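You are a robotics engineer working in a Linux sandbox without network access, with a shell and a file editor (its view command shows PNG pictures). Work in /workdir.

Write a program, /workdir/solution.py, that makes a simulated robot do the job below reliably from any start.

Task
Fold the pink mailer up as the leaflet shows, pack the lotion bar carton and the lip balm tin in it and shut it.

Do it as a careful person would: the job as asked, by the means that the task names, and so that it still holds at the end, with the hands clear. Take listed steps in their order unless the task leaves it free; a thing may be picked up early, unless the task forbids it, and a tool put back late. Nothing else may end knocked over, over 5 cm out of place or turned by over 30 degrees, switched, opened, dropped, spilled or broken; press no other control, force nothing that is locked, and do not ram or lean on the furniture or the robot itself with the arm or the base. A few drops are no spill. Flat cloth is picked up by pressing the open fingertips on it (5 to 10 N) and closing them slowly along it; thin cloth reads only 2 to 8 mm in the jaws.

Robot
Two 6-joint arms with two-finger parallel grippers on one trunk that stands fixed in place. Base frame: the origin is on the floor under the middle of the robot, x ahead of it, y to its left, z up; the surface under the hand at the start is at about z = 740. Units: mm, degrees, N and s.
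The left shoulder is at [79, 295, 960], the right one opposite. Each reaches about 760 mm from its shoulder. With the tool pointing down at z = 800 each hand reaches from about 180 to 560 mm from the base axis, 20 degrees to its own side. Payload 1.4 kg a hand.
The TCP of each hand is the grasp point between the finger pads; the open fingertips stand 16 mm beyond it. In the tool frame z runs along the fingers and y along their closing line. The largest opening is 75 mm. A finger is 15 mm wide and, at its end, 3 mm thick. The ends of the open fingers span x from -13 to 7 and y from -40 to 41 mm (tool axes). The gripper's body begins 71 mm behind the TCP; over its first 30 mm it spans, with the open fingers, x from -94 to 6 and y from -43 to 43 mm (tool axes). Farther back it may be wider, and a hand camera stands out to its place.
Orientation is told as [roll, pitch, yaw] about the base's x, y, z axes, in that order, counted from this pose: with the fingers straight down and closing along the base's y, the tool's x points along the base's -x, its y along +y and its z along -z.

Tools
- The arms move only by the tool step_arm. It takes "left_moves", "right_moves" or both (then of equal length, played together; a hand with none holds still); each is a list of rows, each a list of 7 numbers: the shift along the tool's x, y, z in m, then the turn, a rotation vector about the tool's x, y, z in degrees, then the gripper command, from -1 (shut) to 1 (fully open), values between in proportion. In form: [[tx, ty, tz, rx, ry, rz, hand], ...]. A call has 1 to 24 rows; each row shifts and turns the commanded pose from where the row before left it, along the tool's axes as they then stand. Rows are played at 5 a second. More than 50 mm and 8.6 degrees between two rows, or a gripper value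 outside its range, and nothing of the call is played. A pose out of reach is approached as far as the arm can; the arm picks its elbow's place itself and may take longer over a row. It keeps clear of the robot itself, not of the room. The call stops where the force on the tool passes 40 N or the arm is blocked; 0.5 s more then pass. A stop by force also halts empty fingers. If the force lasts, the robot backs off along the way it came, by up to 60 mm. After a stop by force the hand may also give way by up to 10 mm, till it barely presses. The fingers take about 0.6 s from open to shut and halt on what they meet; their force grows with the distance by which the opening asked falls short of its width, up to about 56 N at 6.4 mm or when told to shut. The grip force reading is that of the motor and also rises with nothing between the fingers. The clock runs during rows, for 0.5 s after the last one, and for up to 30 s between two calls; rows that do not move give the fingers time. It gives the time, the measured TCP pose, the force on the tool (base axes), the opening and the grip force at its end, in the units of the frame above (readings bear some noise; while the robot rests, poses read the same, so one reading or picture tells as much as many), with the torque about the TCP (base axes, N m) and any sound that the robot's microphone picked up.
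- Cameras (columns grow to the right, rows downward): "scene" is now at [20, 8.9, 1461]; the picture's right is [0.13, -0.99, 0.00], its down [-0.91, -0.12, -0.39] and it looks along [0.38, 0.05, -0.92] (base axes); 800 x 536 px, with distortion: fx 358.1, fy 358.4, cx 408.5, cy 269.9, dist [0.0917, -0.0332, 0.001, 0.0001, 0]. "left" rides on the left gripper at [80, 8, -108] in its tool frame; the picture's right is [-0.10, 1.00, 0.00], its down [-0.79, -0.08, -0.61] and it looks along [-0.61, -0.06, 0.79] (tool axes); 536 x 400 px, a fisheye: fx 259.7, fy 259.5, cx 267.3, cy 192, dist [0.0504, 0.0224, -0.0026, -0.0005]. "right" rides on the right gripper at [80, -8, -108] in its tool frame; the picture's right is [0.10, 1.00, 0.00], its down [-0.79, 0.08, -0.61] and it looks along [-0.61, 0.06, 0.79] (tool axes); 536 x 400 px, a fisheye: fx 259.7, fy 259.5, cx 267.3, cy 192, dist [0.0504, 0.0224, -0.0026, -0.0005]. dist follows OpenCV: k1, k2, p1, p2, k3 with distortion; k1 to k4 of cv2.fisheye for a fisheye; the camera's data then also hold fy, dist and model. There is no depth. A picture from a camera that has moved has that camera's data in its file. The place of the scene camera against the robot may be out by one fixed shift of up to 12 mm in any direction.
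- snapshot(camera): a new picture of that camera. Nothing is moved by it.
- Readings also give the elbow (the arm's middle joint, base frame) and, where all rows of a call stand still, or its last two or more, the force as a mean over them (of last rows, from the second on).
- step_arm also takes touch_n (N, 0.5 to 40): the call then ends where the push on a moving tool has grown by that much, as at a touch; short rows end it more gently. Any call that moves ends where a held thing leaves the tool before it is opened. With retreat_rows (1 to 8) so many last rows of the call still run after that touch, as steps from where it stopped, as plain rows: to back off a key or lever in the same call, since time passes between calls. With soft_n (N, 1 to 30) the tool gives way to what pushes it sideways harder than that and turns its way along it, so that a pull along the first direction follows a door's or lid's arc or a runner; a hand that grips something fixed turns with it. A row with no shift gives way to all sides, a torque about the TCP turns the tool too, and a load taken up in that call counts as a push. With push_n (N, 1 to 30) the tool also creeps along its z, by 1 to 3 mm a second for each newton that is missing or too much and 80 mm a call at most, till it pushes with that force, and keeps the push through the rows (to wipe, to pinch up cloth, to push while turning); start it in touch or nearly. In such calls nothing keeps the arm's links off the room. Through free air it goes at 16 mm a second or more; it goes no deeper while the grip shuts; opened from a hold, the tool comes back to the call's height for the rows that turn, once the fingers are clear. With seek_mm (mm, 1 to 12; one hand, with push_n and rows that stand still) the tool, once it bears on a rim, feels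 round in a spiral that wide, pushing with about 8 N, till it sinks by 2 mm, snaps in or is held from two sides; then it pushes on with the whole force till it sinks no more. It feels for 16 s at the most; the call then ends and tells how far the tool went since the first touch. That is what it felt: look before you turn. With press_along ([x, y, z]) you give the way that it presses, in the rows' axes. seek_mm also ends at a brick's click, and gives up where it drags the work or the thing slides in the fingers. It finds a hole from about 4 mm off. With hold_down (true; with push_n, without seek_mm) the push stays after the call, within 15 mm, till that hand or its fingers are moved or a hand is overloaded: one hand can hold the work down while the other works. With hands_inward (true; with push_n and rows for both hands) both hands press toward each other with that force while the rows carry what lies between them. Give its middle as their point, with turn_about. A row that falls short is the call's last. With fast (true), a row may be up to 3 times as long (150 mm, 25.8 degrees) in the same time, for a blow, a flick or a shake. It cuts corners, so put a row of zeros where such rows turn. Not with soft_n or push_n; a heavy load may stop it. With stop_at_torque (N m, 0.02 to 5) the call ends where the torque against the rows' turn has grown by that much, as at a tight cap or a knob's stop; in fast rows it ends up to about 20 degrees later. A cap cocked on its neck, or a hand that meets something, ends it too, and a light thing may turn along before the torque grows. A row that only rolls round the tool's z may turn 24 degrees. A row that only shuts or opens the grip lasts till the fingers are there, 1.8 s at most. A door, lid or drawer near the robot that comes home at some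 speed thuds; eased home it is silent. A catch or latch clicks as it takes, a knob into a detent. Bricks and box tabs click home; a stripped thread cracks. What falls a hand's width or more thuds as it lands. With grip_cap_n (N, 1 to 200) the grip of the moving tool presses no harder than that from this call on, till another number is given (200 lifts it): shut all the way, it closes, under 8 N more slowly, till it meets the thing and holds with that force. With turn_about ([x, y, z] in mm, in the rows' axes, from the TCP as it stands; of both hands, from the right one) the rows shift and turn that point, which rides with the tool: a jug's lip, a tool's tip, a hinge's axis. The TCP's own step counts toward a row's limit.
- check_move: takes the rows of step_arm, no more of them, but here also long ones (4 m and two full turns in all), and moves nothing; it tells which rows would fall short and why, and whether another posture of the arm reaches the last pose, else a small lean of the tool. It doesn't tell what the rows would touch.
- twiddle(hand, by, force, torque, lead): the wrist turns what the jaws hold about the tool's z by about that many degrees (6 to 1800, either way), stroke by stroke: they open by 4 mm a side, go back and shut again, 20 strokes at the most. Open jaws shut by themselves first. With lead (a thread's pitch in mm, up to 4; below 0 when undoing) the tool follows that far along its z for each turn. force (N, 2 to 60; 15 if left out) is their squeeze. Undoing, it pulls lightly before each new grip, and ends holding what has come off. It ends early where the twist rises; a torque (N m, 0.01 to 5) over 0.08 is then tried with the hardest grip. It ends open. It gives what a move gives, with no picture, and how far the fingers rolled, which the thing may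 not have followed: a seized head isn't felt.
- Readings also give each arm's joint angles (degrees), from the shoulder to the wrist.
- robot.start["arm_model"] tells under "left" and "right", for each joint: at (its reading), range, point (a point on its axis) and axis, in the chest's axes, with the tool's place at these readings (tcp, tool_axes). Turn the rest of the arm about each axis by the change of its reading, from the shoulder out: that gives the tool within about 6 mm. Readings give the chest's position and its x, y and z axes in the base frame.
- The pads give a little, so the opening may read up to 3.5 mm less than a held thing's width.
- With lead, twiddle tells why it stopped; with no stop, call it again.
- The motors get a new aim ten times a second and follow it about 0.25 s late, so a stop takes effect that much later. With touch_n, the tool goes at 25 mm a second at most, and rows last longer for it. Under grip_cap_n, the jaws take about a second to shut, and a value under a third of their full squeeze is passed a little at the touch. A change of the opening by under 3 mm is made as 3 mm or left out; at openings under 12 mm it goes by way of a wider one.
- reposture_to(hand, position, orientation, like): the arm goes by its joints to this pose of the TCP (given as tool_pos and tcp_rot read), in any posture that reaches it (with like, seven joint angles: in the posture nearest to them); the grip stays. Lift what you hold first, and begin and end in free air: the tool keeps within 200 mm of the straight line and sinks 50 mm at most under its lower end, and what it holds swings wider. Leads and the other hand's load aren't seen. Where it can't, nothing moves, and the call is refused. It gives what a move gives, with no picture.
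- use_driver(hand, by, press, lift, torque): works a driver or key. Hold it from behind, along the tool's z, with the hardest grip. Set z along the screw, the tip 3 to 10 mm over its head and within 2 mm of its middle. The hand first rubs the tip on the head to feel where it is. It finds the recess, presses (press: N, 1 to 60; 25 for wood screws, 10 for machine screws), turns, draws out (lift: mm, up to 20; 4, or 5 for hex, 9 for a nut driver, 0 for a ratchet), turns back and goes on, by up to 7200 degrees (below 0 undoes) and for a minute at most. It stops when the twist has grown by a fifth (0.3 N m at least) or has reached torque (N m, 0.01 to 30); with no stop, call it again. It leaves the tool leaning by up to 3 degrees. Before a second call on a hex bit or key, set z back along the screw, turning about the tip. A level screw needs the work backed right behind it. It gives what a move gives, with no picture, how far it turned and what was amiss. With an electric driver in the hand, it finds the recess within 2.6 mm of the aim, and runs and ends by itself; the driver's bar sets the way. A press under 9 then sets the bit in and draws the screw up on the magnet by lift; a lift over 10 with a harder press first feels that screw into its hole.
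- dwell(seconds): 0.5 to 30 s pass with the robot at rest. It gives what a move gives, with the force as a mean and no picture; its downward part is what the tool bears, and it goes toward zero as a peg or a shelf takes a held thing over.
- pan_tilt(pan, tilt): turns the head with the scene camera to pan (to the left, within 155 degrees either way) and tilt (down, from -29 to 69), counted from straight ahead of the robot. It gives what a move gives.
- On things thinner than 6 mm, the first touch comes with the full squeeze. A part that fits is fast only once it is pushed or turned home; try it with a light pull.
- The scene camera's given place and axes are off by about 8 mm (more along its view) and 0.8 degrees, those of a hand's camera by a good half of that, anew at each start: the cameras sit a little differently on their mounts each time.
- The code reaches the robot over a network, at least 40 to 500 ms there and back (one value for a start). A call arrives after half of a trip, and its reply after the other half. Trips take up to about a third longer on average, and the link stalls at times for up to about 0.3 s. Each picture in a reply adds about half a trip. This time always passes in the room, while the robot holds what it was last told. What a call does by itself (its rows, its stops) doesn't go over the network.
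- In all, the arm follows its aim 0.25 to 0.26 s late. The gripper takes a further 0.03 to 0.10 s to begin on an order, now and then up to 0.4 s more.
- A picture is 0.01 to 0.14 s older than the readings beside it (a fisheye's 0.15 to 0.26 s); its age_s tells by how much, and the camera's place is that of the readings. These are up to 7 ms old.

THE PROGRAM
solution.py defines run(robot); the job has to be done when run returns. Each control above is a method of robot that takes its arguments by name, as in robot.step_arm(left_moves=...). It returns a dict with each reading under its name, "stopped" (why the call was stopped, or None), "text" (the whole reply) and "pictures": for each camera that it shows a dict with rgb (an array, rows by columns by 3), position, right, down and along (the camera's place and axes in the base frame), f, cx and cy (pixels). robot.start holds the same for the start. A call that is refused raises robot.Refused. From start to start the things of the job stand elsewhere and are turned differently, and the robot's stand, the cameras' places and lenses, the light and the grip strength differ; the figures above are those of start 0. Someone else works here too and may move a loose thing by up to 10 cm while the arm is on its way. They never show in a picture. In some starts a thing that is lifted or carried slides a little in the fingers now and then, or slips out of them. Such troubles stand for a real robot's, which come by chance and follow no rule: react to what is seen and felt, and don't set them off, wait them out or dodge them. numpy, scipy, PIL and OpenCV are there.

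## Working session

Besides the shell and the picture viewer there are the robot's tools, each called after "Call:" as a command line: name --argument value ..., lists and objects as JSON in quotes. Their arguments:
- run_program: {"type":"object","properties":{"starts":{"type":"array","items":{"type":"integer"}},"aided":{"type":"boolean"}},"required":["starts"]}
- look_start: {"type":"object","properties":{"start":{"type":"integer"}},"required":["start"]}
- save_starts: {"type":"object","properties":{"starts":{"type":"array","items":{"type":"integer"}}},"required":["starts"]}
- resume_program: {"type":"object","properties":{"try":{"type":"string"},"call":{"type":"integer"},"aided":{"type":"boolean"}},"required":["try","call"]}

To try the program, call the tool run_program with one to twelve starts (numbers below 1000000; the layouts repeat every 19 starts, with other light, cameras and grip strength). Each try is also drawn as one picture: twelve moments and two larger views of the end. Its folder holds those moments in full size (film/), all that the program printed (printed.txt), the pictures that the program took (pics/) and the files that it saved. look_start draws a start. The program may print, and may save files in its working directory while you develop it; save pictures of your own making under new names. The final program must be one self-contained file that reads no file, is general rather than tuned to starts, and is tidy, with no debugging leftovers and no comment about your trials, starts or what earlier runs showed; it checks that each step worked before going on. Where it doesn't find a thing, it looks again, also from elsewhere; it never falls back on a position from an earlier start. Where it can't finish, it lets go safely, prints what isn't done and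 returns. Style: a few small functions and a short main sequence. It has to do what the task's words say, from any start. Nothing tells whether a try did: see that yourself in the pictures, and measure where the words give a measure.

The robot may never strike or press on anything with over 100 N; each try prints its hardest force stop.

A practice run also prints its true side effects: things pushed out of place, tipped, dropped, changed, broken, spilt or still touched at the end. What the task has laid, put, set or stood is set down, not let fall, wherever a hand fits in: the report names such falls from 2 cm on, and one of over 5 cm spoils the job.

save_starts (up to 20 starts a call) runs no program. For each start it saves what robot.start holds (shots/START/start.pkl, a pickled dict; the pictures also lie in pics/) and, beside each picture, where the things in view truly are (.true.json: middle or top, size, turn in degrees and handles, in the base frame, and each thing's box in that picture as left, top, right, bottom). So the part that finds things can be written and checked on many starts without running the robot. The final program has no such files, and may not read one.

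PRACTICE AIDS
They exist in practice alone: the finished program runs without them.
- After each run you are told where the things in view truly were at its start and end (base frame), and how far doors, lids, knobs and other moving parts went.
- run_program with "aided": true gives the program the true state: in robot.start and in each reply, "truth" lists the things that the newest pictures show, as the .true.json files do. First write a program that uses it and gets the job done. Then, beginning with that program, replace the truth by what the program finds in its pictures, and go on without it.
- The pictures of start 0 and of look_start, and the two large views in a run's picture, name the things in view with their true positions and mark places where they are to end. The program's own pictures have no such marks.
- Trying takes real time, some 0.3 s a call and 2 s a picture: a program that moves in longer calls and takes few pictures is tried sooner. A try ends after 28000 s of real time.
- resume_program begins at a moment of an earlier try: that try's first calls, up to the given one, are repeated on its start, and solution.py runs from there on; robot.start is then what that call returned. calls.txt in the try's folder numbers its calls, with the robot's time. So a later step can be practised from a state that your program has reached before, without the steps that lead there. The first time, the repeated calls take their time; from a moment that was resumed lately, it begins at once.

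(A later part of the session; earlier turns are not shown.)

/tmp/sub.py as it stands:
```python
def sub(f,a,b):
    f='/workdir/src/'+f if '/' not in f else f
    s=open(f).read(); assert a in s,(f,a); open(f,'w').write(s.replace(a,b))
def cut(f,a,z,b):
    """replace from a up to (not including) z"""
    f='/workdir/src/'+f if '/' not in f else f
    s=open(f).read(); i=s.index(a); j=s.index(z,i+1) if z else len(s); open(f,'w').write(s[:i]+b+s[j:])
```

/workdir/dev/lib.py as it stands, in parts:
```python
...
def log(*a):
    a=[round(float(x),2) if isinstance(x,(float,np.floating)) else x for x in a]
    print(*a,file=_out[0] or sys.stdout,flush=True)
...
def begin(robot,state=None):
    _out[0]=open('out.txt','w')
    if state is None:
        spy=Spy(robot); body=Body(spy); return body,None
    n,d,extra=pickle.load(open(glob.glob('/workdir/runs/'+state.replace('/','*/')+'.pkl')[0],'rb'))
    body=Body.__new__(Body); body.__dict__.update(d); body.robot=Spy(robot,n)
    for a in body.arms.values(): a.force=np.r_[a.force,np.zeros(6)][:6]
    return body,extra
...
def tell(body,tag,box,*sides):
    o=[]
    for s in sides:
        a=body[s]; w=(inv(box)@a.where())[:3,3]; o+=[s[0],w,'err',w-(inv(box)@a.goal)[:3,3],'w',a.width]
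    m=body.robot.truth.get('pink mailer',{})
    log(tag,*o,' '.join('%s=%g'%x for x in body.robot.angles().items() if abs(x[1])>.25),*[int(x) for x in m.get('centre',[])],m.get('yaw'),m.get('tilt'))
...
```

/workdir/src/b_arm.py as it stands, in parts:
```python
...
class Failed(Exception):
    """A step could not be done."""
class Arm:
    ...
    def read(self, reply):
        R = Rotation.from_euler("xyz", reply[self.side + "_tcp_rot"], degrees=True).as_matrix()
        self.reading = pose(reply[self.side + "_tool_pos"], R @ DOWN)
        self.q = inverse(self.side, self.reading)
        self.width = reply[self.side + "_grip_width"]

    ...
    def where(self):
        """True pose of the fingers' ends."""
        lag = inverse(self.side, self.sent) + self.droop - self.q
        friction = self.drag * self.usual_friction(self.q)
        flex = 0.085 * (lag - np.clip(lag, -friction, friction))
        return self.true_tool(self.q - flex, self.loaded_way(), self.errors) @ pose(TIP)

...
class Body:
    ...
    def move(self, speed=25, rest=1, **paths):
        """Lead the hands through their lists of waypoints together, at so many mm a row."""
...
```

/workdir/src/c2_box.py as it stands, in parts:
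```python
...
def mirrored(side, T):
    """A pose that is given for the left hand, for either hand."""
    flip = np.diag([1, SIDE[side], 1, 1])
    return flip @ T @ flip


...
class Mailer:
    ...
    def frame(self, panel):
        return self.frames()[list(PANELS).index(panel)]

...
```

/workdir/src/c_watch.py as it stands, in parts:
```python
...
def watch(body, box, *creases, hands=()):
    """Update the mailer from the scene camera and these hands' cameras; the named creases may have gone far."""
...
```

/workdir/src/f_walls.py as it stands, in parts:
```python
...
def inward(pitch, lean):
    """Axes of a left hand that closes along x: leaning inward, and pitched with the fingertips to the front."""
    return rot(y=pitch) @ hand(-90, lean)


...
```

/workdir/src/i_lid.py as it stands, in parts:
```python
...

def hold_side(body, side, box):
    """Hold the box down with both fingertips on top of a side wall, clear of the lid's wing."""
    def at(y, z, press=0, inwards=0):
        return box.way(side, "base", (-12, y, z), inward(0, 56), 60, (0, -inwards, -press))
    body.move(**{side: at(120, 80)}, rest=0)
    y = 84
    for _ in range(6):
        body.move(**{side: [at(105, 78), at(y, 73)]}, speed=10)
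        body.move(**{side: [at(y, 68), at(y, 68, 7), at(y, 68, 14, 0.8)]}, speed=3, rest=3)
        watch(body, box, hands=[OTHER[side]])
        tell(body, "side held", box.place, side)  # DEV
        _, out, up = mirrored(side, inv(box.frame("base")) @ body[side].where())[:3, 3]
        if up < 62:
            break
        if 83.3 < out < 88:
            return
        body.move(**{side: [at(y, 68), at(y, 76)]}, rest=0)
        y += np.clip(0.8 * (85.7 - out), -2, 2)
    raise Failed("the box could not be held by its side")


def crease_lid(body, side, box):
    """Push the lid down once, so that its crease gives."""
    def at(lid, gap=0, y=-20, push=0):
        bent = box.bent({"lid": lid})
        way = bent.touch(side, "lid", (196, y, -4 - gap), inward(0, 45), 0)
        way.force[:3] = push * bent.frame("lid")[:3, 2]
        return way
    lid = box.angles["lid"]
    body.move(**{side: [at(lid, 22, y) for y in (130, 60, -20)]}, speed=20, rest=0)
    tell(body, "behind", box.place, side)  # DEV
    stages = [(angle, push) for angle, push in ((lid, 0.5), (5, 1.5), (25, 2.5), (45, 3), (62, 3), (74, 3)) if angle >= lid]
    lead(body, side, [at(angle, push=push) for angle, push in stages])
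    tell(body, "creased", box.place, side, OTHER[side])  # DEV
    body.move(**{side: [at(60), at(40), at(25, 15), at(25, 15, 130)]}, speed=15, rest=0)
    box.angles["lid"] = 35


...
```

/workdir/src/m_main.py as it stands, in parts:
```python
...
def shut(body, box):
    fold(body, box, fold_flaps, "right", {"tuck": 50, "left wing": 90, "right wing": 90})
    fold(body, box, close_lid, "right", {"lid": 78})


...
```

```bash
cd /workdir; cat src/b_arm.py; cat src/e_fold.py; cat dev/lib.py; cat dev/full.py
```

```text
# ---------------------------------------------------------------- arms

class Failed(Exception):
    """A step could not be done."""


class Arm:
    """One arm: what it was told, what it reads, and how its true pose differs from that."""

    STIFFNESS = np.radians([80, 80, 80, 10, 10, 10])  # N m per degree
    # errors: 4 joint offsets, 6 of the base, 6 of the camera's mount, 3 of flex, 2 of backlash, 1 of roll
    USUAL = np.r_[np.zeros(16), 0.05, 0.0, 0.4, 0.18, 0.05, 0]
    SPREAD = np.r_[1, 1, 4, 4, 10, 10, 8, 1, 1, 2, 4, 4, 4, 0.5, 0.5, 0.5, 0.04, 0.05, 0.3, 0.1, 0.05, 3]

    def __init__(self, side, start):
        self.side = side
        self.errors = self.USUAL.copy()
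        self.drag = np.ones(6)    # friction of each joint, against the usual
        self.droop = np.zeros(6)  # where each joint rests, against its command
        self.way = np.zeros(6)    # the way each joint last went, -1 to 1
        self.force = np.zeros(6)
        self.opening = 75.0
        self.read(start)
        self.sent = self.reading
        self.mount = inv(self.reading) @ camera_pose(start["pictures"][side])
        self.goal = self.where()

    def read(self, reply):
        R = Rotation.from_euler("xyz", reply[self.side + "_tcp_rot"], degrees=True).as_matrix()
        self.reading = pose(reply[self.side + "_tool_pos"], R @ DOWN)
        self.q = inverse(self.side, self.reading)
        self.width = reply[self.side + "_grip_width"]

    def base(self, errors):
        foot = pose([60, 300 * SIDE[self.side], 960])
        return foot @ twist(errors[4:10]) @ inv(foot)

    @staticmethod
    def joint_error(errors, q, way):
        return (np.r_[0, errors[:4], 0] + np.r_[0, errors[16:19], 0, 0] * weight_torque(q)
                - np.r_[errors[19:21], 0, 0, 0, 0] * way + np.r_[0, 0, 0, 0, 0, errors[21]])

    def true_tool(self, q, way, errors):
        return self.base(errors) @ forward(self.side, q + self.joint_error(errors, q, way))

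    def loaded_way(self):
        return np.tanh(5 * (inverse(self.side, self.sent) - self.q))

    def where(self):
        """True pose of the fingers' ends."""
        lag = inverse(self.side, self.sent) + self.droop - self.q
        friction = self.drag * self.usual_friction(self.q)
        flex = 0.085 * (lag - np.clip(lag, -friction, friction))
        return self.true_tool(self.q - flex, self.loaded_way(), self.errors) @ pose(TIP)

    def camera(self):
        return self.where() @ pose(-TIP) @ self.mount @ twist(self.errors[10:16])

    def joints_for(self, tip):
        """Readings at which the fingers' ends are truly at this pose, backlash aside."""
        q = inverse(self.side, inv(self.base(self.errors)) @ tip @ pose(-TIP))
        return q - self.joint_error(self.errors, q, np.zeros(6))

    def ease(self, tip):
        """How far the joints are from their ends at this pose."""
        q = self.joints_for(tip)
        return np.nan_to_num(np.r_[q - LIMITS[:, 0], LIMITS[:, 1] - q, q[2] - 18].min(), nan=-90)

    def within_limits(self, tip):
        """The same place, with the hand turned as far as its wrist allows."""
        for _ in range(5):
            q = self.joints_for(tip)
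            allowed = np.r_[q[:3], np.clip(q, LIMITS[:, 0] + 3, LIMITS[:, 1] - 3)[3:]]
            if not 0.2 < norm(q - allowed) < 20:
                break
            tip = pose(tip[:3, 3], self.true_tool(allowed, np.zeros(6), self.errors)[:3, :3])
        return tip

    def lag(self):
        """From where the fingers' ends are to where they should be."""
        return (self.goal - self.where())[:3, 3]

    @staticmethod
    def usual_friction(q):
        return np.array([0.27, 0.15, 0.25, 0.55, 0.7, 0.52]) + [0, 0.125, 0.13, 0.35, 0, 0] * abs(weight_torque(q))

    def give(self, q, force):
        """Joint offsets that make the soft joints press with this force and torque at the fingers' ends."""
        if not np.any(force):
            return np.zeros(6)
        here = forward(self.side, q) @ pose(TIP)
        moved = [forward(self.side, q + d) @ pose(TIP) for d in np.eye(6) * 0.1]
        levers = np.array([np.r_[(T - here)[:3, 3], np.radians(rotvec(T @ inv(here)))] for T in moved])
        return levers @ force / np.radians(100) / self.STIFFNESS

    def row(self, tip, force, opening, trim=0):
        """The row that takes the fingers' ends to a true pose, friction allowed for."""
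        tip = self.within_limits(tip)
        q = self.joints_for(tip)
        if self.ease(tip) < 0:
            raise Failed("a pose is out of the %s arm's reach" % self.side)
        self.way = np.clip(self.way + (q - self.joints_for(self.goal)) / 0.12, -1, 1)
        lead = 0.92 * self.drag * self.usual_friction(q) + np.r_[self.errors[19:21], 0, 0, 0, 0]
        aim = q + lead * self.way - self.droop + self.give(q, force) + trim
        self.goal, self.force, self.opening = tip, force, opening
        return forward(self.side, np.clip(aim, LIMITS[:, 0] + 0.5, LIMITS[:, 1] - 0.5))


class Body:
    """Both arms and the cameras."""

    def __init__(self, robot):
        self.robot = robot
        self.arms = {side: Arm(side, robot.start) for side in SIDE}
        self.head = np.eye(4)  # error of the scene camera's given pose
        self.gaze = None
        self.sounds = ""

    def __getitem__(self, side):
        return self.arms[side]

    def take(self, reply):
        for arm in self.arms.values():
            arm.read(reply)
        self.reply = reply
        self.sounds += " ".join(line for line in reply["text"].splitlines() if "click" in line)

    def reposture(self, side, tool):
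        """Go to a TCP pose by the joints; afterwards the commanded pose is known exactly."""
        angles = Rotation.from_matrix(tool[:3, :3] @ DOWN).as_euler("xyz", degrees=True)
        self.take(self.robot.reposture_to(hand=side, position=tool[:3, 3].tolist(), orientation=angles.tolist()))
        arm = self[side]
        arm.sent, arm.force = tool, np.zeros(6)
        arm.way, arm.goal = arm.loaded_way(), arm.where()

    def play(self, aims, **options):
        """Send commanded poses: a list of {side: (pose, opening)}."""
        knocks = 0
        while aims:
            rows, owners = {side: [] for side in aims[0]}, []
            while len(owners) < 24 and sum(owners) < len(aims):
                aim = aims[sum(owners)]
                steps = {side: inv(self[side].sent) @ T for side, (T, _) in aim.items()}
                parts = 1 + int(max(max(norm(D[:3, 3]) / 48, norm(rotvec(D)) / 8.3) for D in steps.values()))
                for side, whole in steps.items():
                    D = between(np.eye(4), whole, 1 / parts)
                    rows[side].append(np.r_[D[:3, 3] / 1000, rotvec(D), min(aim[side][1] / 37.5 - 1, 1)].tolist())
                    self[side].sent = self[side].sent @ D
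                owners.append(parts == 1)
            self.take(self.robot.step_arm(**{side + "_moves": r for side, r in rows.items()}, **options))
            stop = self.reply["stopped"] or ("a row fell short" if "short" in self.reply["text"] else None)
            if stop:
                log("  STOP", stop)  # DEV
                knocks += "left the tool" not in stop
                aims = self.resume(stop, aims, owners, knocks)
            else:
                aims = aims[sum(owners):]

    def resume(self, stop, aims, owners, knocks):
        """A stop takes the pressure off both hands. Gives the aims that are left, if the stop was a harmless one."""
        before = {side: (arm.sent, arm.opening) for side, arm in self.arms.items()}
        for arm in self.arms.values():
            arm.sent = arm.reading
        force = max(norm(self.reply[side + "_contact_force"]) for side in SIDE)
        brief = re.search("force|blocked", stop) and knocks <= 3 and force < 30
        row = re.search(r"row (\d+)", stop)
        if not row or not (brief or "left the tool" in stop):
            for arm in self.arms.values():
                arm.goal, arm.force = arm.where(), np.zeros(6)
            raise Failed("a move ended early: %s" % stop)
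        aims = [{**before, **aim} for aim in aims[sum(owners[:int(row[1]) - 1]):]]
        return [{side: (between(self[side].sent, T, t), opening) for side, (T, opening) in aims[0].items()}
                for t in (0.1, 0.2, 0.3, 0.45, 0.6, 0.8)] + aims

    def move(self, speed=25, rest=1, **paths):
        """Lead the hands through their lists of waypoints together, at so many mm a row."""
        paths = {side: p if isinstance(p, list) else [p] for side, p in paths.items()}
        aims = []
        for k in range(max(map(len, paths.values()))):
            legs = {}
            for side, path in paths.items():
                arm, to = self[side], path[min(k, len(path) - 1)]
                legs[side] = Way(arm.goal, arm.opening, arm.force), to
            count = int(np.ceil(max(a.rows_to(b, speed) for a, b in legs.values())))
            for t in np.arange(1, count + 1) / count:
                points = {side: a.toward(b, t) for side, (a, b) in legs.items()}
                aims.append({side: (self[side].row(p.tip, p.force, p.opening), p.opening) for side, p in points.items()})
        self.play(aims + aims[-1:] * rest)

    def cap_grip(self, side, force):
        """Set the most force that a hand squeezes with."""
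        self.play([{side: (self[side].sent, self[side].opening)}], grip_cap_n=force)

    def settle(self, *sides, within=0.7, tries=4):
        """Work off what friction leaves between the goal and the readings (in free air)."""
        trims = {side: np.zeros(6) for side in sides}
        for _ in range(tries):
            aim = {}
            for side in sides:
                arm = self[side]
                if norm((arm.where() - arm.goal)[:3, 3]) > within:
                    miss = arm.joints_for(arm.goal) - arm.joints_for(arm.where())
                    off = abs(miss) > [0.05, 0.05, 0.06, 0.1, 0.12, 0.3]
                    back = off & (miss * arm.way <= 0)
                    trims[side] = np.where(back, 0, trims[side] + off * (abs(arm.way) == 1) * np.clip(miss, -1, 1))
                    arm.way = np.where(off, np.sign(miss), arm.way)
                    aim[side] = arm.row(arm.goal, arm.force, arm.opening, trims[side]), arm.opening
            if not aim:
                return
            self.play([aim] * 2)

    def look(self, camera):
        data = self.robot.snapshot(camera=camera)["pictures"][camera]
        return View(data, camera_pose(data) @ self.head if camera == "scene" else self[camera].camera())

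    def glances(self):
        """Scene pictures: first with the head as usual, then with it turned elsewhere."""
        for gaze in ((0, 62), (0, 50), (20, 60), (-20, 60)):
            if gaze != self.gaze:
                self.take(self.robot.pan_tilt(pan=gaze[0], tilt=gaze[1]))
                self.gaze = gaze
            yield self.look("scene")


class Way:
    """A waypoint: true pose of the fingers' ends, their opening, and the force (N, then N mm) that they press with."""

    def __init__(self, tip, opening=None, force=(0, 0, 0)):
        self.tip, self.opening, self.force = tip, opening, np.r_[force, np.zeros(6 - len(force))]

    def rows_to(self, other, speed):
        D = inv(self.tip) @ other.tip
        gap = 0 if other.opening is None else abs(other.opening - self.opening)
        return max(1, norm(D[:3, 3]) / speed, norm(rotvec(D)) / min(7, 1 + speed / 2),
                   norm((other.force - self.force)[:3]) / 3, gap / 25)

    def toward(self, other, t):
        opening = self.opening if other.opening is None else self.opening + t * (other.opening - self.opening)
        return Way(between(self.tip, other.tip, t), opening, self.force + t * (other.force - self.force))


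# ---------------------------------------------------------------- folding

STIFFNESS = np.array([0.09, 0.12, 0.18])  # N that are added for each mm by which a hand trails


def hold(body, side, box, point, R, opening, force, spread=0):
    """Press the mailer's base on the table with both fingertips."""
    def at(z, wider=0, press=0):
        return box.way(side, "base", (*point, z), R, opening + wider, (0, 0, -press))
    body.move(**{side: [at(75), at(10), at(9, spread)]}, speed=30, rest=0)
    body.move(**{side: [at(2, spread), at(2, spread, force)]}, speed=4)


def let_go(body, side, rise=80):
    arm = body[side]
    body.move(**{side: [Way(arm.goal), Way(pose([0, 0, rise]) @ arm.goal)]}, rest=0)


def sweep(body, side, box, panel, table, push=0.0, step=15):
    """Push a panel round its crease with a fingertip. The table's rows give, as for the left hand:
    the crease's angle, the most force, the fingertip's place on the panel, the hand's axes, the opening."""
    arm = body[side]
    angles = [row[0] for row in table]
    crease = np.r_[PANELS[panel][1], 0]

    def at(angle, push):
        k = min(np.searchsorted(angles, angle, "right"), len(table) - 1)
        a, b = (box.bent({panel: angle}).touch(side, panel, *row[2:]) for row in table[k - 1:k + 1])
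        way = a.toward(b, (angle - angles[k - 1]) / (angles[k] - angles[k - 1]))
        most = np.interp(angle, angles, [row[1] for row in table])
        way.force[:3] = box.bent({panel: angle}).frame(panel)[:3, 2] * min(push, most)
        way.box = box.bent({panel: angle})  # DEV
        return way

    angle = angles[0]
    for _ in range(int((angles[-1] - angles[0]) / step) + 8):
        aim = min(angle + step, angles[-1])
        body.move(**{side: at(aim, push)}, speed=6)
        frame = box.bent({panel: aim}).frame(panel)
        lag = frame[:3, 2] @ (arm.goal - arm.where())[:3, 3]
        radius = (np.array(table[-1][2]) * [1, SIDE[side], 0] - crease) @ unit(crease)
        stuck = atan2(lag, radius) > 0.75 * step
        gain = norm(STIFFNESS * frame[:3, 2]) * (2 if aim == angles[-1] else 1.2 if stuck or lag < 0 else 0.8)
        angle, push = max(angles[0], aim - atan2(lag, radius)), max(0, norm(arm.force) + gain * lag)
        tell(body, "  sweep %d %d f %.1f" % (aim, angle, norm(arm.force)), frame, side)  # DEV
        if angle > angles[-1] - 4:
            return
    if angle < angles[-1] - 9:
        shot(body, "stuck", ("scene", "left", "right"), box.place)  # DEV
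        raise Failed("the %s did not fold" % panel)


def lead(body, side, ways, most=5):
    """Lead a hand through waypoints against the card's spring, pushing harder where it trails."""
    extra = np.zeros(3)
    for way in ways:
        for _ in range(3):
            step = Way(way.tip, way.opening, way.force[:3] + extra)
            step.box = getattr(way, "box", None)  # DEV
            body.move(**{side: step}, speed=5)
            lag = body[side].lag()
            tell(body, "  lead %s" % extra, pose([440, 0, 740]), side, OTHER[side])  # DEV
            if norm(lag) < 4:
                break
            extra = np.clip(extra + lag * STIFFNESS, -most, most)
        if norm(lag) > 14:
            raise Failed("the %s hand is held up" % side)
"""dev loader: all of src plus helpers"""
import glob,pickle,sys,os,time
for _f in sorted(glob.glob('/workdir/src/*.py')): exec(compile(open(_f).read(),_f,'exec'))
np.set_printoptions(precision=1,suppress=True,linewidth=170)
_out=[None]
def log(*a):
    a=[round(float(x),2) if isinstance(x,(float,np.floating)) else x for x in a]
    print(*a,file=_out[0] or sys.stdout,flush=True)
SHORT={'front wall':'F','back wall':'B','lid':'lid','tuck flap':'tuck'}
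for _s in SIDE:
    for _a,_b in (('front ear','fe'),('back ear','be'),('outer wall','o'),('wall top','t'),('inner wall','i'),('lid wing','w')): SHORT[_s+' '+_a]=_s[0].upper()+_b
class Spy:
    """records calls, truth and pictures"""
    def __init__(s,robot,n=0):
        s.r=robot; s.start=robot.start; s.Refused=robot.Refused; s.n=n; s.truth={}; s.seen=set(); s.note(robot.start); s.k=0
    def note(s,r):
        if 'truth' in r:
            s.seen=set()
            for t in r['truth']:
                n=t['name'].replace('pink mailer ',''); n=SHORT.get(n,n); s.truth[n]=t; s.seen.add(n)
    def __getattr__(s,name):
        def call(**k):
            s.n+=1; r=getattr(s.r,name)(**k); s.note(r)
            for l in r['text'].splitlines():
                if any(w in l for w in ('sound','click','thud','heard','short','reach')): log('  TEXT',l)
            return r
        return call
    def angles(s): return {n:round(s.truth[n]['now'],1) for n in SHORT.values() if n in s.seen}
def begin(robot,state=None):
    _out[0]=open('out.txt','w')
    if state is None:
        spy=Spy(robot); body=Body(spy); return body,None
    n,d,extra=pickle.load(open(glob.glob('/workdir/runs/'+state.replace('/','*/')+'.pkl')[0],'rb'))
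    body=Body.__new__(Body); body.__dict__.update(d); body.robot=Spy(robot,n)
    for a in body.arms.values(): a.force=np.r_[a.force,np.zeros(6)][:6]
    return body,extra
def mark(body,name,extra=None):
    d={k:v for k,v in body.__dict__.items() if k!='robot'}
    pickle.dump((body.robot.n,d,extra),open(name+'.pkl','wb')); log('MARK',name,'call',body.robot.n,'t',body.reply['time'])
def shot(body,tag,cams=('scene',),box=None):
    A={}
    for c in cams:
        v=body.look(c); body.robot.k+=1; A.update(body.robot.angles())
        pickle.dump((v.data,v.camera,box,{n:body.robot.truth[n] for n in body.robot.seen},{s:(body[s].where(),body[s].width,body[s].q) for s in SIDE}),open('v%03d_%s_%s.pkl'%(body.robot.k,tag,c),'wb'))
    m=body.robot.truth.get('pink mailer',{})
    log(tag,' '.join('%s=%g'%x for x in A.items() if abs(x[1])>.25),m.get('centre'),m.get('yaw'),m.get('tilt'))
def tell(body,tag,box,*sides):
    o=[]
    for s in sides:
        a=body[s]; w=(inv(box)@a.where())[:3,3]; o+=[s[0],w,'err',w-(inv(box)@a.goal)[:3,3],'w',a.width]
    m=body.robot.truth.get('pink mailer',{})
    log(tag,*o,' '.join('%s=%g'%x for x in body.robot.angles().items() if abs(x[1])>.25),*[int(x) for x in m.get('centre',[])],m.get('yaw'),m.get('tilt'))
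def low(p,R,w):
    """tip pose with the lower finger's end at p"""
    y=R[:,1]*-np.sign(R[2,1]); return pose(np.array(p,float)-y*(w/2+1.5),R)
def track_flat(body,side,blank):
    view=body.look(side)
    for reach in (25,12,6,3):
        points, pixels, across = outline_edges(view, blank, reach)
        local = apply(inv(blank), points)
        fit = least_squares(lambda x: edge_misses(view, (apply(blank @ slide(x), local), pixels, across), None), np.zeros(3), loss="cauchy", f_scale=reach / 4)
        blank = blank @ slide(fit.x)
    return blank
def true_box(body):
    m=body.robot.truth['pink mailer']; return pose([*m['centre'][:2],740],rot(z=m['yaw']+90))
def est_force(a,M):
    """force that the tip puts on things, mailer frame"""
    q=a.q; here=apply(forward(a.side,q),TIP)
    L=np.array([apply(forward(a.side,q+d),TIP)-here for d in np.eye(6)*.1])/np.radians(100)
    fr=a.drag*a.usual_friction(q)
    t=(inverse(a.side,a.sent)-q+a.droop-fr*a.way)*a.STIFFNESS; w=1/(fr*a.STIFFNESS)
    return M[:3,:3].T@np.linalg.lstsq(L*w[:,None],t*w,rcond=None)[0]
LONG={'F':'front','B':'back','lid':'lid','tuck':'tuck'}
for _s in SIDE:
    for _a,_b in (('front ear','fe'),('back ear','be'),('outer','o'),('top','t'),('inner','i'),('wing','w')): LONG[_s[0].upper()+_b]=_s+' '+_a
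def layouts():
    import json
    o=[]
    for k in range(19):
        T={t['name']:t for t in json.load(open(glob.glob(f'/workdir/shots/{k}/pics/*scene*.true.json')[0]))['things']}
        m=T['pink mailer']; o.append((pose([*m['centre'][:2],740],rot(z=m['yaw']+90)),T))
    return o
def truth_place(T):
    """base pose in the true frame from truth pivots"""
    m=T['pink mailer']; P=[((0,0,1.5),m['centre'])]
    for n,p in (('F',(-51.6,0)),('B',(51.6,0)),('Lo',(0,88.4)),('Ro',(0,-88.4))):
        if n in T: P.append(((*p,1.5),T[n]['pivot']))
    a,b=map(np.array,zip(*P)); yaw=m['yaw']+90
    f=least_squares(lambda x:np.r_[(apply(pose([x[0],x[1],740],rot(z=x[2])),a)-b)[:,:2].ravel(),x[2]-yaw],[*m['centre'][:2],yaw]).x
    return pose([f[0],f[1],740],rot(z=f[2]))
def true_mailer(body):
    r=body.robot; T={n:r.truth[n] for n in r.seen}
    return Mailer(body.to_mine@truth_place(T if 'pink mailer' in T else r.truth)).bent({LONG[n]:t['now'] for n,t in r.truth.items() if n in LONG})
def link(body,M,start):
    import json
    T={SHORT.get(t['name'].replace('pink mailer ',''),t['name']):t for t in json.load(open(glob.glob(f'/workdir/shots/{start}/pics/*scene*.true.json')[0]))['things']}
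    body.to_mine=M@inv(truth_place(T))
def fresh(robot):
    body,_=begin(robot); box=get_ready(body)
    if 'pink mailer' in body.robot.truth: body.to_mine=box.place@inv(truth_place(body.robot.truth))
    mark(body,'cal',box); return body,box
def quiet(f):
    def run(robot):
        try: f(robot)
        except Exception:
            import traceback; log(" | ".join(l.strip() for l in traceback.format_exc().splitlines()[-7:] if "~" not in l and "^^" not in l).replace("/workdir/src/","")[-330:].replace(" | lib","\nlib"))
        robot.pan_tilt(pan=150,tilt=-29)
    return run
def again(robot,name):
    """resume: finds the newest mark of that name that matches robot.start"""
    for f in sorted(glob.glob('/workdir/runs/*/%s.pkl'%name))[::-1]:
        r=pickle.load(open(f,'rb'))[1]['reply']
        if abs(r['time']-robot.start['time'])<1.5 and norm(np.r_[r['left_tool_pos'],r['right_tool_pos']]-np.r_[robot.start['left_tool_pos'],robot.start['right_tool_pos']])<12:
            return begin(robot,'/'.join(f[:-4].split('/')[-2:]))
    raise RuntimeError('no mark')
def see(body,box,tag,S,*cams):
    shot(body,tag,('scene',)+cams,box.place); t=true_mailer(body); box.place=t.place
    for k in ['front','back','lid']+[k for k in PANELS if 'ear' in k or 'wing' in k or k=='tuck']:
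        if k in [LONG.get(n) for n in body.robot.truth]: box.angles[k]=t.angles[k]
    mark(body,tag,(box,S))
def true_item(body,name):
    t=body.robot.truth[name]; return body.to_mine@pose([*t['centre'][:2],740],rot(z=t['yaw']))
def items(body,box):
    for n in ('lotion bar carton','lip balm tin'):
        t=body.robot.truth[n]; T=inv(box.place)@true_item(body,n); log(n,T[:2,3],rotvec(T)[2],t['tilt'],t['foot_top_z'])
ITEM={'left':'lotion bar carton','right':'lip balm tin'}
SH={v:k for k,v in LONG.items()}
def diff(b,t,names):
    D=inv(t.place)@b.place
    return '%5.1f %5.1f %5.1f '%(*D[:2,3],rotvec(D)[2])+' '.join('%s%d%+.0f'%(SH[n],t.angles[n],b.angles[n]-t.angles[n]) for n in names)
_watch,_fit,_fold,_find,_look,_pack=watch,fit_mailer,fold,find_item,Body.look,pack
_B=[None]; _T={}
def _lk(body,cam):
    v=_look(body,cam); _B[0]=body
    if cam=='scene': _T.clear()
    _T.update({n:body.robot.truth[n] for n in body.robot.seen}); return v
Body.look=_lk
def fit_mailer(views,box,creases):
    if _B[0] is None: return _fit(views,box,creases)
    body=_B[0]; body.robot.k+=1; fr=sys._getframe(2); tag=fr.f_code.co_name
    if tag=='fold': tag='after-'+fr.f_locals['action'].__name__
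    tag=tag.replace('_','-'); t=None
    if 'pink mailer' in _T: t=box.bent({LONG[n]:x['now'] for n,x in _T.items() if n in LONG},body.to_mine@truth_place(_T))
    pickle.dump(([(v.data,v.camera) for v in views],box,creases,t,dict(_T)),open('w%03d_%s.pkl'%(body.robot.n,tag),'wb'))
    t0=time.process_time(); b=_fit(views,box,creases)
    if t is None: t=box
    log('WATCH',body.robot.n,tag,b and diff(b,t,[n for n in list(PANELS)[1:] if SH[n] in _T and (n in creases or (abs(b.angles[n]-t.angles[n])>3 and 'ear' not in n))]),b and 'q%.2f'%b.fit,'%.0fs'%(time.process_time()-t0))
    return b
def fold(body,box,action,side,least):
    mark(body,action.__name__+side[0],box); _fold(body,box,action,side,least)
def pack(body,side,box):
    mark(body,'pack'+side[0],box); _pack(body,side,box)
def find_item(body,side):
    got=_find(body,side); log('ITEM',side,untwist(got)[[0,1,5]],untwist(true_item(body,ITEM[side]))[[0,1,5]] if ITEM[side] in body.robot.seen else '')
    return got
_print=print
def print(*a,**k):
    if 'file' not in k and _out[0]: _print('PRINT',*a,file=_out[0],flush=True)
    _print(*a,**k)
import sys; sys.path.insert(0,'/workdir/dev')
from lib import *
@quiet
def run(robot):
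    body,box=fresh(robot)
    for _,f in STEPS: f(body,box)
    log('DONE')
```

```bash
cd /workdir; grep -h -E "side held" runs/089_start*/out.txt | cut -c1-110; grep -h -E "^(gripped|round|down|over)" runs/089_start71/out.txt runs/089_start70/out.txt | cut -c1-140; grep -n "def inward" -A8 src/*.py; grep -n "def way" -A14 src/c2_box.py; grep -n "def mirrored" -A6 src/*.py
```

```text
side held l [-16.   80.9  68.6] err [-3.5 -3.3 -0.9] w 59.5 F=89.5 B=90.6 lid=-14.2 tuck=71.5 Lfe=89.4 Lo=89.6
side held l [-18.2  80.1  68.3] err [-6.2 -5.9 -1.2] w 59.5 F=89.5 B=90.6 lid=-14.2 tuck=71.5 Lfe=89.4 Lo=89.6
side held l [-16.3  85.4  66.6] err [-4.4 -2.4 -2.9] w 59.5 F=89.5 B=90.6 lid=-14.2 tuck=71.5 Lfe=89.5 Lo=89.6
side held l [-12.1  84.3  70.7] err [-0.   0.2  1.2] w 59.8 F=89.5 B=90.6 lid=-16.3 tuck=68.1 Lo=90.3 Lt=91.2 
side held l [-10.7  80.   69.9] err [ 1.4 -3.2  0.4] w 59.6 F=89.5 B=90.3 lid=-16.9 tuck=70.4 Lo=89.7 Lt=94.9 
side held l [-9.5 83.1 71. ] err [ 1.8 -2.2  1.5] w 59.6 F=89.5 B=90.3 lid=-16.9 tuck=70.4 Lfe=89.4 Lo=89.6 Lt
side held l [-32.5 114.9  23.5] err [-20.2  27.5 -46. ] w 59.6 F=89.5 B=90.3 lid=-16.9 tuck=70.4 Lfe=89.5 Lo=8
side held l [-9.8 83.1 70.9] err [ 2.3 -1.1  1.4] w 59.6 F=89.5 B=90.3 lid=-16.9 tuck=70.4 Lfe=89.4 Lo=89.6 Lt
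side held l [-9.6 81.6 70.8] err [ 2.1 -3.2  1.3] w 59.6 F=89.5 B=90.3 lid=-16.9 tuck=70.3 Lo=89.6 Lt=94.8 Li=
side held l [-31.1 113.9  25.8] err [-18.8  26.3 -43.7] w 59.6 F=89.5 B=90.3 lid=-16.9 tuck=70.3 Lo=89.6 Lt=94
side held l [-12.   79.2  69.7] err [ 0.1 -4.1  0.2] w 59.6 F=89.5 B=90.3 lid=-16.9 tuck=70.3 Lfe=89.5 Lo=89.7
side held l [-11.8  77.8  69.4] err [-0.2 -6.5 -0.1] w 59.6 F=89.5 B=90.3 lid=-16.9 tuck=70.3 Lfe=89.5 Lo=89.7
side held l [-10.4  78.5  69.9] err [-0.  -5.6  0.4] w 59.6 F=89.5 B=90.3 lid=-16.9 tuck=70.3 Lo=89.7 Lt=94.9 
side held l [-10.5  80.6  70.6] err [ 0.5 -5.2  1.1] w 59.6 F=89.5 B=90.3 lid=-16.9 tuck=70.3 Lo=89.6 Lt=94.9 
side held l [-32.8 116.4  26.2] err [-20.6  25.1 -43.3] w 59.6 F=89.5 B=90.3 lid=-16.9 tuck=70.3 Lo=89.6 Lt=94
side held l [-12.2  77.9  69.7] err [-0.5 -5.4  0.2] w 59.9 F=89.5 B=90.3 lid=-16.9 tuck=70.3 Lo=89.8 Lt=94.9 
side held l [-11.2  82.9  71. ] err [ 0.7 -2.9  1.5] w 59.9 F=89.5 B=90.3 lid=-16.9 tuck=70.3 Lo=89.6 Lt=94.9 
side held l [-34.2 113.3  24.1] err [-21.9  25.6 -45.4] w 59.9 F=89.5 B=90.3 lid=-16.9 tuck=70.3 Lo=89.6 Lt=93
side held l [-13.9  84.1  69.1] err [-2.1 -0.1 -0.4] w 59.2 F=89.5 B=90.6 lid=-14.6 tuck=69.7 Lfe=89.5 Lo=89.7
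side held l [-13.9  84.5  70. ] err [-1.7  0.2  0.5] w 58.9 F=89.5 B=90.3 lid=-16.9 tuck=71.7 Lo=90.4 Lt=90.9 
side held l [-14.   84.3  69.4] err [-2.1  0.2 -0.1] w 59.8 F=89.5 B=90.5 lid=-14.4 tuck=70.2 Lo=90.4 Lt=91.1 
side held l [-14.6  84.6  69.2] err [-2.4  0.5 -0.3] w 60.0 F=89.5 B=90.6 lid=-16.2 tuck=68.9 Lo=89.9 Lt=90.4 
side held l [-12.9  84.3  69.2] err [-0.6  0.3 -0.3] w 59.2 F=89.5 B=90.7 lid=-14 tuck=70.8 Lo=89.6 Lt=90.8 Li
side held l [-8.7 87.8 68.7] err [ 3.4  3.6 -0.8] w 59.0 F=89.5 B=90.7 lid=-15.9 tuck=70.2 Lo=90.4 Lt=91.1 Li=
side held l [-9.7 85.9 67.6] err [ 2.4  1.9 -1.9] w 59.7 F=89.5 B=90.6 lid=-15.7 tuck=71.1 Lfe=89.5 Lo=89.6 Lt
round 0 l [ 0.2 -1.   6.9] err [ 0.2 -1.   0.9] w 75.0  419 -83 741 -67.0 0
gripped l [-0.2 -0.6  7. ] err [-0.2 -0.6  1. ] w 47.1  419 -83 741 -67.0 0
down l [-0.7 -0.5  7.6] err [-0.7 -0.5  3.6] w 47.1  419 -83 741 -67.0 0
round 0 r [ 0.6 -0.1  6.6] err [ 0.6 -0.1  0.6] w 75.0  419 -83 741 -67.0 0
gripped r [ 0.7 -0.3  6.3] err [ 0.7 -0.3  0.3] w 46.2  419 -83 741 -67.0 0
down r [ 1.  -1.1  6.9] err [ 1.  -1.1  2.9] w 46.2  419 -83 741 -67.0 0
gripped l [ 71.4  47.6 138.3] err [ 2.2 -2.4  7.9] w 2.0 B=77.2 lid=8.4 tuck=0.7 Lw=1.1 418 -83 741 -67.0 0
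down l [ 53.5  45.9 141. ] err [-3.5 -1.7  2.3] w 2.0 B=93.5 lid=-12.5 tuck=-0.5 Lbe=-16.4 Lo=0.8 Lw=1 Rfe=0.4 Rbe=-16.4 Ro=0.9 426 2 743 -8
round 0 l [6.7 1.5 7.8] err [6.7 1.5 1.8] w 75.0 Lfe=89.4 Lbe=89.4 Lo=89.5 Lt=90.9 Li=88.4 Lw=0.5 Rbe=89.4 Ro=89.5 Rt=90.8 Ri=88.5 427 1 741
gripped l [7.3 0.7 7.8] err [7.3 0.7 1.8] w 47.1 Lfe=89.4 Lbe=89.4 Lo=89.5 Lt=90.9 Li=88.4 Lw=0.5 Rbe=89.4 Ro=89.5 Rt=90.8 Ri=88.5 427 1 741
over l [ 2.1 28.8 80.9] err [-3.9  0.8 -3.1] w 47.3 F=89.1 B=89.2 lid=-13.1 Lfe=89.4 Lbe=89.4 Lo=89.5 Lt=90.9 Li=88.4 Lw=0.5 Rt=90.8 Ri=88.5
down l [-4.1  2.6  5.6] err [-4.1  2.6  1.6] w 47.3 F=89.2 B=89.3 lid=-13.1 Lfe=89.4 Lbe=89.4 Lo=89.5 Lt=90.9 Li=88.4 Rbe=89.4 Ro=89.5 Rt=90
round 0 r [0.1 0.7 6. ] err [ 0.1  0.7 -0. ] w 75.0 F=89.2 B=89.3 lid=-13.1 Lo=89.5 Lt=90.9 Li=88.4 Lw=0.5 Rfe=89.4 Rbe=89.4 Ro=89.5 Rt=90.8
gripped r [-0.1  0.4  5.4] err [-0.1  0.4 -0.6] w 46.2 F=89.2 B=89.3 lid=-13.1 Lo=89.5 Lt=90.9 Li=88.4 Lw=0.5 Rfe=89.4 Rbe=89.4 Ro=89.5 Rt=9
over r [  3.1 -27.   85.6] err [-2.9  1.   1.6] w 46.2 F=89.2 B=89.3 lid=-13.1 Lt=90.9 Li=88.4 Rfe=89.4 Rbe=89.4 Ro=89.5 Rt=90.8 Ri=88.5 428
down r [-0.7  1.   6. ] err [-0.7  1.   2. ] w 46.2 F=89.3 B=89.3 lid=-14.4 Lo=89.5 Lt=90.9 Li=88.4 Rfe=89.4 Rbe=89.4 Ro=89.5 Rt=90.8 Ri=88.
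down r [-43.9  15.3  76.6] err [ 2.7 -4.7  8.4] w 59.3 l [-12.2  84.9  67.6] err [-1.5  0.4 -1.9] w 59.3 F=89.5 B=89.7 lid=82.2 tuck=96.1 Lo
gripped r [ 68.7 -49.5 133. ] err [-0.4  0.5  2.6] w 2.2 B=76.6 lid=9.3 Rw=1.1 354 34 741 -98.0 0
down r [ 51.6 -48.7 134.8] err [-4.6  0.8  1.6] w 2.2 B=96.6 lid=-15.2 tuck=-0.9 Lfe=0.7 Lo=0.8 Rbe=-29.4 Ro=0.8 Rw=1.1 401 2 742 -91.0 0
round 0 l [0.1 0.7 6.7] err [0.1 0.7 0.7] w 74.7 F=89.1 B=89.3 lid=-16.4 Lbe=89.4 Lo=89.5 Lt=90.1 Ro=89.5 Rt=91.5 Ri=87.8 Rw=1 408 2 741 -91
gripped l [-0.9 -1.5  7.3] err [-0.9 -1.5  1.3] w 47.4 F=89.1 B=89.3 lid=-16.4 Lbe=89.4 Lo=89.5 Lt=90.1 Ro=89.5 Rt=91.5 Ri=87.8 Rw=1 408 2 7
over l [ 3.3 28.4 82.4] err [-2.7  0.4 -1.6] w 47.4 F=89.1 B=89.3 lid=-16.4 Lfe=89.4 Lbe=89.4 Lo=89.5 Lt=90.1 Li=89.2 Rt=91.5 Ri=87.8 408 2 
down l [-2.6  2.1  5.5] err [-2.6  2.1  1.5] w 47.4 F=89.2 B=89.3 lid=-16.6 Lfe=89.4 Lbe=89.4 Lo=89.5 Lt=90.1 Li=89.2 Ro=89.5 Rt=91.5 Ri=87.
round 0 r [0.1 0.5 6.4] err [0.1 0.5 0.4] w 75.1 lid=-16.7 Lo=89.5 Lt=90.1 Li=89.2 Rfe=89.4 Rbe=89.4 Ro=89.5 Rt=91.5 Ri=87.8 Rw=1 409 1 741 
gripped r [2.5 0.  7.1] err [2.5 0.  1.1] w 46.2 lid=-16.7 Lo=89.5 Lt=90.1 Li=89.2 Rfe=89.4 Rbe=89.4 Ro=89.5 Rt=91.5 Ri=87.8 Rw=1 409 1 741 
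over r [  6.6 -28.6  84.2] err [ 0.6 -0.6  0.2] w 46.2 F=89.2 B=89.3 lid=-16.7 Lt=90.1 Li=89.2 Rfe=89.4 Rbe=89.4 Ro=89.5 Rt=91.5 Ri=87.8 Rw=
down r [-0.4  0.4  6. ] err [-0.4  0.4  2. ] w 46.2 F=89.2 B=89.3 lid=-17 Lo=89.5 Lt=90.1 Li=89.2 Rfe=89.4 Rbe=89.4 Ro=89.5 Rt=91.5 Ri=87.8 
src/f_walls.py:8:def inward(pitch, lean):
src/f_walls.py-9-    """Axes of a left hand that closes along x: leaning inward, and pitched with the fingertips to the front."""
src/f_walls.py-10-    return rot(y=pitch) @ hand(-90, lean)
src/f_walls.py-11-
src/f_walls.py-12-
src/f_walls.py-13-def stand_by(side):
src/f_walls.py-14-    """Where a hand waits, with its camera on the mailer."""
src/f_walls.py-15-    return Mailer(WORK).way(side, "base", (-20, 205, 195), inward(-10, 46), 75)
src/f_walls.py-16-
77:    def way(self, side, panel, point, R, opening=None, force=(0, 0, 0)):
78-        """A waypoint against a panel, given as for the left hand; the force is in the base's axes."""
79-        push = self.place[:3, :3] @ (np.array(force) * [1, SIDE[side], 1])
80-        return Way(self.frame(panel) @ mirrored(side, pose(point, R)), opening, push)
81-
82-    def touch(self, side, panel, point, R, opening, force=(0, 0, 0)):
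83-        """Like way, but the hand's axes are in those of the base, and the point is for one finger's end."""
84-        way = self.way(side, "base", -R[:, 1] * (opening / 2 + 1.5 * np.sign(opening)), R, abs(opening), force)
85-        way.tip[:3, 3] += apply(self.frame(panel), np.array(point) * [1, SIDE[side], 1]) - self.frame("base")[:3, 3]
86-        return way
src/c2_box.py:37:def mirrored(side, T):
src/c2_box.py-38-    """A pose that is given for the left hand, for either hand."""
src/c2_box.py-39-    flip = np.diag([1, SIDE[side], 1, 1])
src/c2_box.py-40-    return flip @ T @ flip
src/c2_box.py-41-
src/c2_box.py-42-
src/c2_box.py-43-@lru_cache(1000)
```

```bash
cd /workdir; cat > /tmp/e1.py <<'EOF'
exec(open('/tmp/sub.py').read())
cut('i_lid.py','def hold_side(','def crease_lid(','''def hold_side(body, side, box):
    """Hold the box down with both fingertips on top of a side wall, clear of the lid's wing."""
    def at(y, z, press=0, outwards=0):
        return box.way(side, "base", (-12, y, z), inward(0, 62), 60, (0, outwards, -press))

    def off_wall():
        _, y, z = mirrored(side, inv(box.frame("base")) @ body[side].where())[:3, 3]
        tell(body, "  on side %.0f" % norm(body[side].force), box.place, side)  # DEV
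        if z < 62:
            raise Failed("the fingers missed the side wall")
        return y - 85.4

    body.move(**{side: at(120, 82)}, rest=0)
    y = 84.5
    for _ in range(8):
        body.move(**{side: [at(105, 80), at(y, 77)]}, speed=10)
        body.move(**{side: [at(y, 68), at(y, 68, 4)]}, speed=3, rest=2)
        off = landed = off_wall()
        if abs(landed) < 2:
            for press in (7, 9.5, 12):
                body.move(**{side: at(y, 68, press, 0.5 * (landed - off))}, rest=2)
                off = off_wall()
            watch(body, box, hands=[OTHER[side]])
            tell(body, "side held", box.place, side)  # DEV
            if abs(off_wall()) < 2.8:
                return
        body.move(**{side: [at(y, 68), at(y, 79)]}, rest=0)
        y -= np.clip(0.7 * off, -2, 2)
    raise Failed("the box could not be held by its side")


''')
EOF
python3 /tmp/e1.py; cat > solution.py <<'EOF'
import sys; sys.path.insert(0,'/workdir/dev')
from lib import *
@quiet
def run(robot):
    body,box=begin(robot,'089_start70/fold_flapsr')
    shut(body,box); log('DONE')
EOF
sed -n '/^def hold_side/,/^def crease/p' src/i_lid.py | tail -8
```

```text
            if abs(off_wall()) < 2.8:
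                return
        body.move(**{side: [at(y, 68), at(y, 79)]}, rest=0)
        y -= np.clip(0.7 * off, -2, 2)
    raise Failed("the box could not be held by its side")


def crease_lid(body, side, box):
```

Call:
resume_program --try "089_start70" --call 354 --aided true

```text
start 70: the program ran to its end; ended at 806 s after 99 calls; force stops 0; side effects: none; picture: runs/091_start70/film.png
truly, at the start (base frame, mm): pink mailer middle [354.0, 34.0, 741.0], turned -98.0 degrees; lotion bar carton middle [469.0, 363.0, 749.0], turned -80.0 degrees; pink mailer inside top [358.0, 34.0, 743.0], turned -98.0 degrees; lip balm tin middle [492.0, -287.0, 748.0], turned -94.0 degrees; pink mailer right outer wall middle [337.0, -83.0, 741.0], turned to -0.0 degrees (shut 90.0, open 0.0); pink mailer left wall top middle [376.0, 186.0, 741.0], turned to -0.0 degrees (shut 90.0, open 0.0); pink mailer right wall top middle [332.0, -117.0, 741.0], turned to -0.0 degrees (shut 90.0, open 0.0); pink mailer left outer wall middle [371.0, 152.0, 741.0], turned to -0.0 degrees (shut 90.0, open 0.0); pink mailer left inner wall middle [381.0, 218.0, 741.0], turned to -0.0 degrees (shut 90.0, open 0.0); pink mailer right front ear middle [259.0, -61.0, 741.0], turned to -0.0 degrees (shut 90.0, open 0.0); pink mailer right inner wall middle [328.0, -150.0, 741.0], turned to -0.0 degrees (shut 90.0, open 0.0); pink mailer right back ear middle [419.0, -84.0, 741.0], turned to 0.0 degrees (shut 90.0, open 0.0); pink mailer left front ear middle [290.0, 152.0, 741.0], turned to -0.0 degrees (shut 90.0, open 0.0); pink mailer left back ear middle [449.0, 129.0, 741.0], turned to 0.0 degrees (shut 90.0, open 0.0); pink mailer front wall middle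 [273.0, 46.0, 741.0], turned to 0.0 degrees (shut 90.0, open 0.0); pink mailer back wall middle [435.0, 23.0, 741.0], turned to -0.0 degrees (shut 90.0, open 0.0)
truly, at the end (base frame, mm): pink mailer right wall top middle [388.0, -86.0, 802.0], turned to 91.5 degrees (shut 90.0, open 0.0); pink mailer left wall top middle [399.0, 84.0, 802.0], turned to 94.8 degrees (shut 90.0, open 0.0); pink mailer right outer wall middle [388.0, -90.0, 772.0], turned to 89.6 degrees (shut 90.0, open 0.0); pink mailer left outer wall middle [399.0, 87.0, 772.0], turned to 89.6 degrees (shut 90.0, open 0.0); pink mailer right inner wall middle [388.0, -83.0, 773.0], turned to 87.9 degrees (shut 90.0, open 0.0); pink mailer left inner wall middle [399.0, 80.0, 772.0], turned to 84.5 degrees (shut 90.0, open 0.0); pink mailer left lid wing middle [399.0, 72.0, 778.0], turned to 98.9 degrees (shut 90.0, open 0.0); pink mailer lid middle [394.0, -1.0, 800.0], turned to 91.4 degrees (shut 90.0, open 0.0); pink mailer front wall middle [342.0, 2.0, 772.0], turned to 89.2 degrees (shut 90.0, open 0.0); pink mailer back wall middle [444.0, -5.0, 772.0], turned to 91.2 degrees (shut 90.0, open 0.0); mailer leaflet middle [787.0, 76.0, 873.0], turned -88.0 degrees
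truly, parts that move: pink mailer right outer wall turns from 90 (shut) to 0 (open) degrees: -0 at the start, -0 to 89.6 on the way, 89.6 at the end; pink mailer left wall top turns from 90 (shut) to 0 (open) degrees: -0 at the start, -0 to 94.8 on the way, 94.8 at the end; pink mailer right wall top turns from 90 (shut) to 0 (open) degrees: -0 at the start, -0 to 91.5 on the way, 91.5 at the end; pink mailer left outer wall turns from 90 (shut) to 0 (open) degrees: -0 at the start, -0 to 89.6 on the way, 89.6 at the end; pink mailer left inner wall turns from 90 (shut) to 0 (open) degrees: -0 at the start, -0 to 89.2 on the way, 84.5 at the end; pink mailer right front ear turns from 90 (shut) to 0 (open) degrees: -0 at the start, -0 to 89.4 on the way, 89.4 at the end; pink mailer right inner wall turns from 90 (shut) to 0 (open) degrees: -0 at the start, -0 to 87.9 on the way, 87.9 at the end; pink mailer right back ear turns from 90 (shut) to 0 (open) degrees: 0 at the start, 0 to 89.5 on the way, 89.5 at the end
```

```bash
cd /workdir; grep -E "on side|side held|PRINT|STOP|^down|DONE|WATCH|creased|tucked" runs/091_start70/out.txt | cut -c1-150
```

```text
WATCH 361 fold-flaps   0.6   0.1  -0.5 lid-10+4 q0.95 1s
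WATCH 378 fold-tuck   0.5   0.3  -0.1 lid-11+3 tuck69-3 q0.96 2s
WATCH 390 fold-flaps   0.8  -0.5   0.3 lid-12+4 q0.95 1s
WATCH 405 after-fold-flaps   0.5  -0.2  -0.4 tuck69-2 Lw99+0 Rw103+5 q0.93 6s
  on side 4 l [-10.8  85.9  70. ] err [1.2 1.4 0.5] w 59.9 F=89.5 B=90.3 lid=-17 tuck=69.2 Lfe=89.4 Lo=89.5 Lt=90.1 Li=89.2 Lw=99 Rt=91.5 Ri=87.8 Rw=1
  on side 7 l [-9.5 85.8 70. ] err [2.5 1.3 0.5] w 59.9 F=89.5 B=90.3 lid=-17 tuck=69.2 Lfe=89.4 Lo=89.5 Lt=90.1 Li=89.2 Lw=99 Rt=91.5 Ri=87.8 Rw=103.
  on side 10 l [-9.2 85.5 70.4] err [2.8 1.  0.9] w 59.9 F=89.5 B=90.3 lid=-17 tuck=69.2 Lfe=89.4 Lo=89.5 Lt=90.1 Li=89.2 Lw=99 Rt=91.5 Ri=87.8 Rw=103
  on side 12 l [-9.1 85.4 71.2] err [2.9 0.9 1.7] w 59.9 F=89.5 B=90.3 lid=-17 tuck=69.2 Lfe=89.4 Lo=89.6 Lt=90.1 Li=89.2 Lw=99 Rt=91.5 Ri=87.8 Rw=103
WATCH 413 hold-side   0.6  -0.4  -0.4 tuck69-3 Lw99+3 Rw103+4 q0.96 1s
side held l [-9.5 85.6 71.2] err [2.9 0.9 1.7] w 59.9 F=89.5 B=90.3 lid=-17 tuck=69.2 Lfe=89.4 Lo=89.6 Lt=90.1 Li=89.2 Lw=99 Rt=91.5 Ri=87.8 Rw=103.5 
  on side 12 l [-9.5 85.6 71.2] err [2.9 0.9 1.7] w 59.9 F=89.5 B=90.3 lid=-17 tuck=69.2 Lfe=89.4 Lo=89.6 Lt=90.1 Li=89.2 Lw=99 Rt=91.5 Ri=87.8 Rw=103
creased r [-23.   19.9  92.6] err [ 2.1 -0.1  1.1] w 0.0 l [-9.4 85.1 71.1] err [2.9 0.4 1.6] w 59.9 F=89.5 B=91.3 lid=70.3 tuck=69.2 Lfe=89.4 Lo=89.6
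WATCH 425 close-lid  -0.0  -0.2   0.3 lid35+0 tuck69-1 Lw98+3 Rw103+4 q0.97 2s
tucked r [-25.6  19.7  85.1] err [-2.  -0.3 -0.3] w 34.8 l [-7.7 85.  70.8] err [2.9 0.3 1.3] w 59.9 F=89.5 B=88.9 lid=67.1 tuck=115.4 Lo=89.6 Lt=94.8
down r [-46.6  16.4  65. ] err [-0.  -3.6 -3.2] w 59.6 l [-8.  84.4 70.7] err [ 2.7 -0.2  1.2] w 59.9 F=89.2 B=91.2 lid=91.4 tuck=88.1 Lo=89.6 Lt=94.8
WATCH 452 after-close-lid  -0.2   0.1   0.0 lid91-3 Lt94-5 Li84+6 Lw98+3 Rw103+4 q0.98 2s
DONE
```

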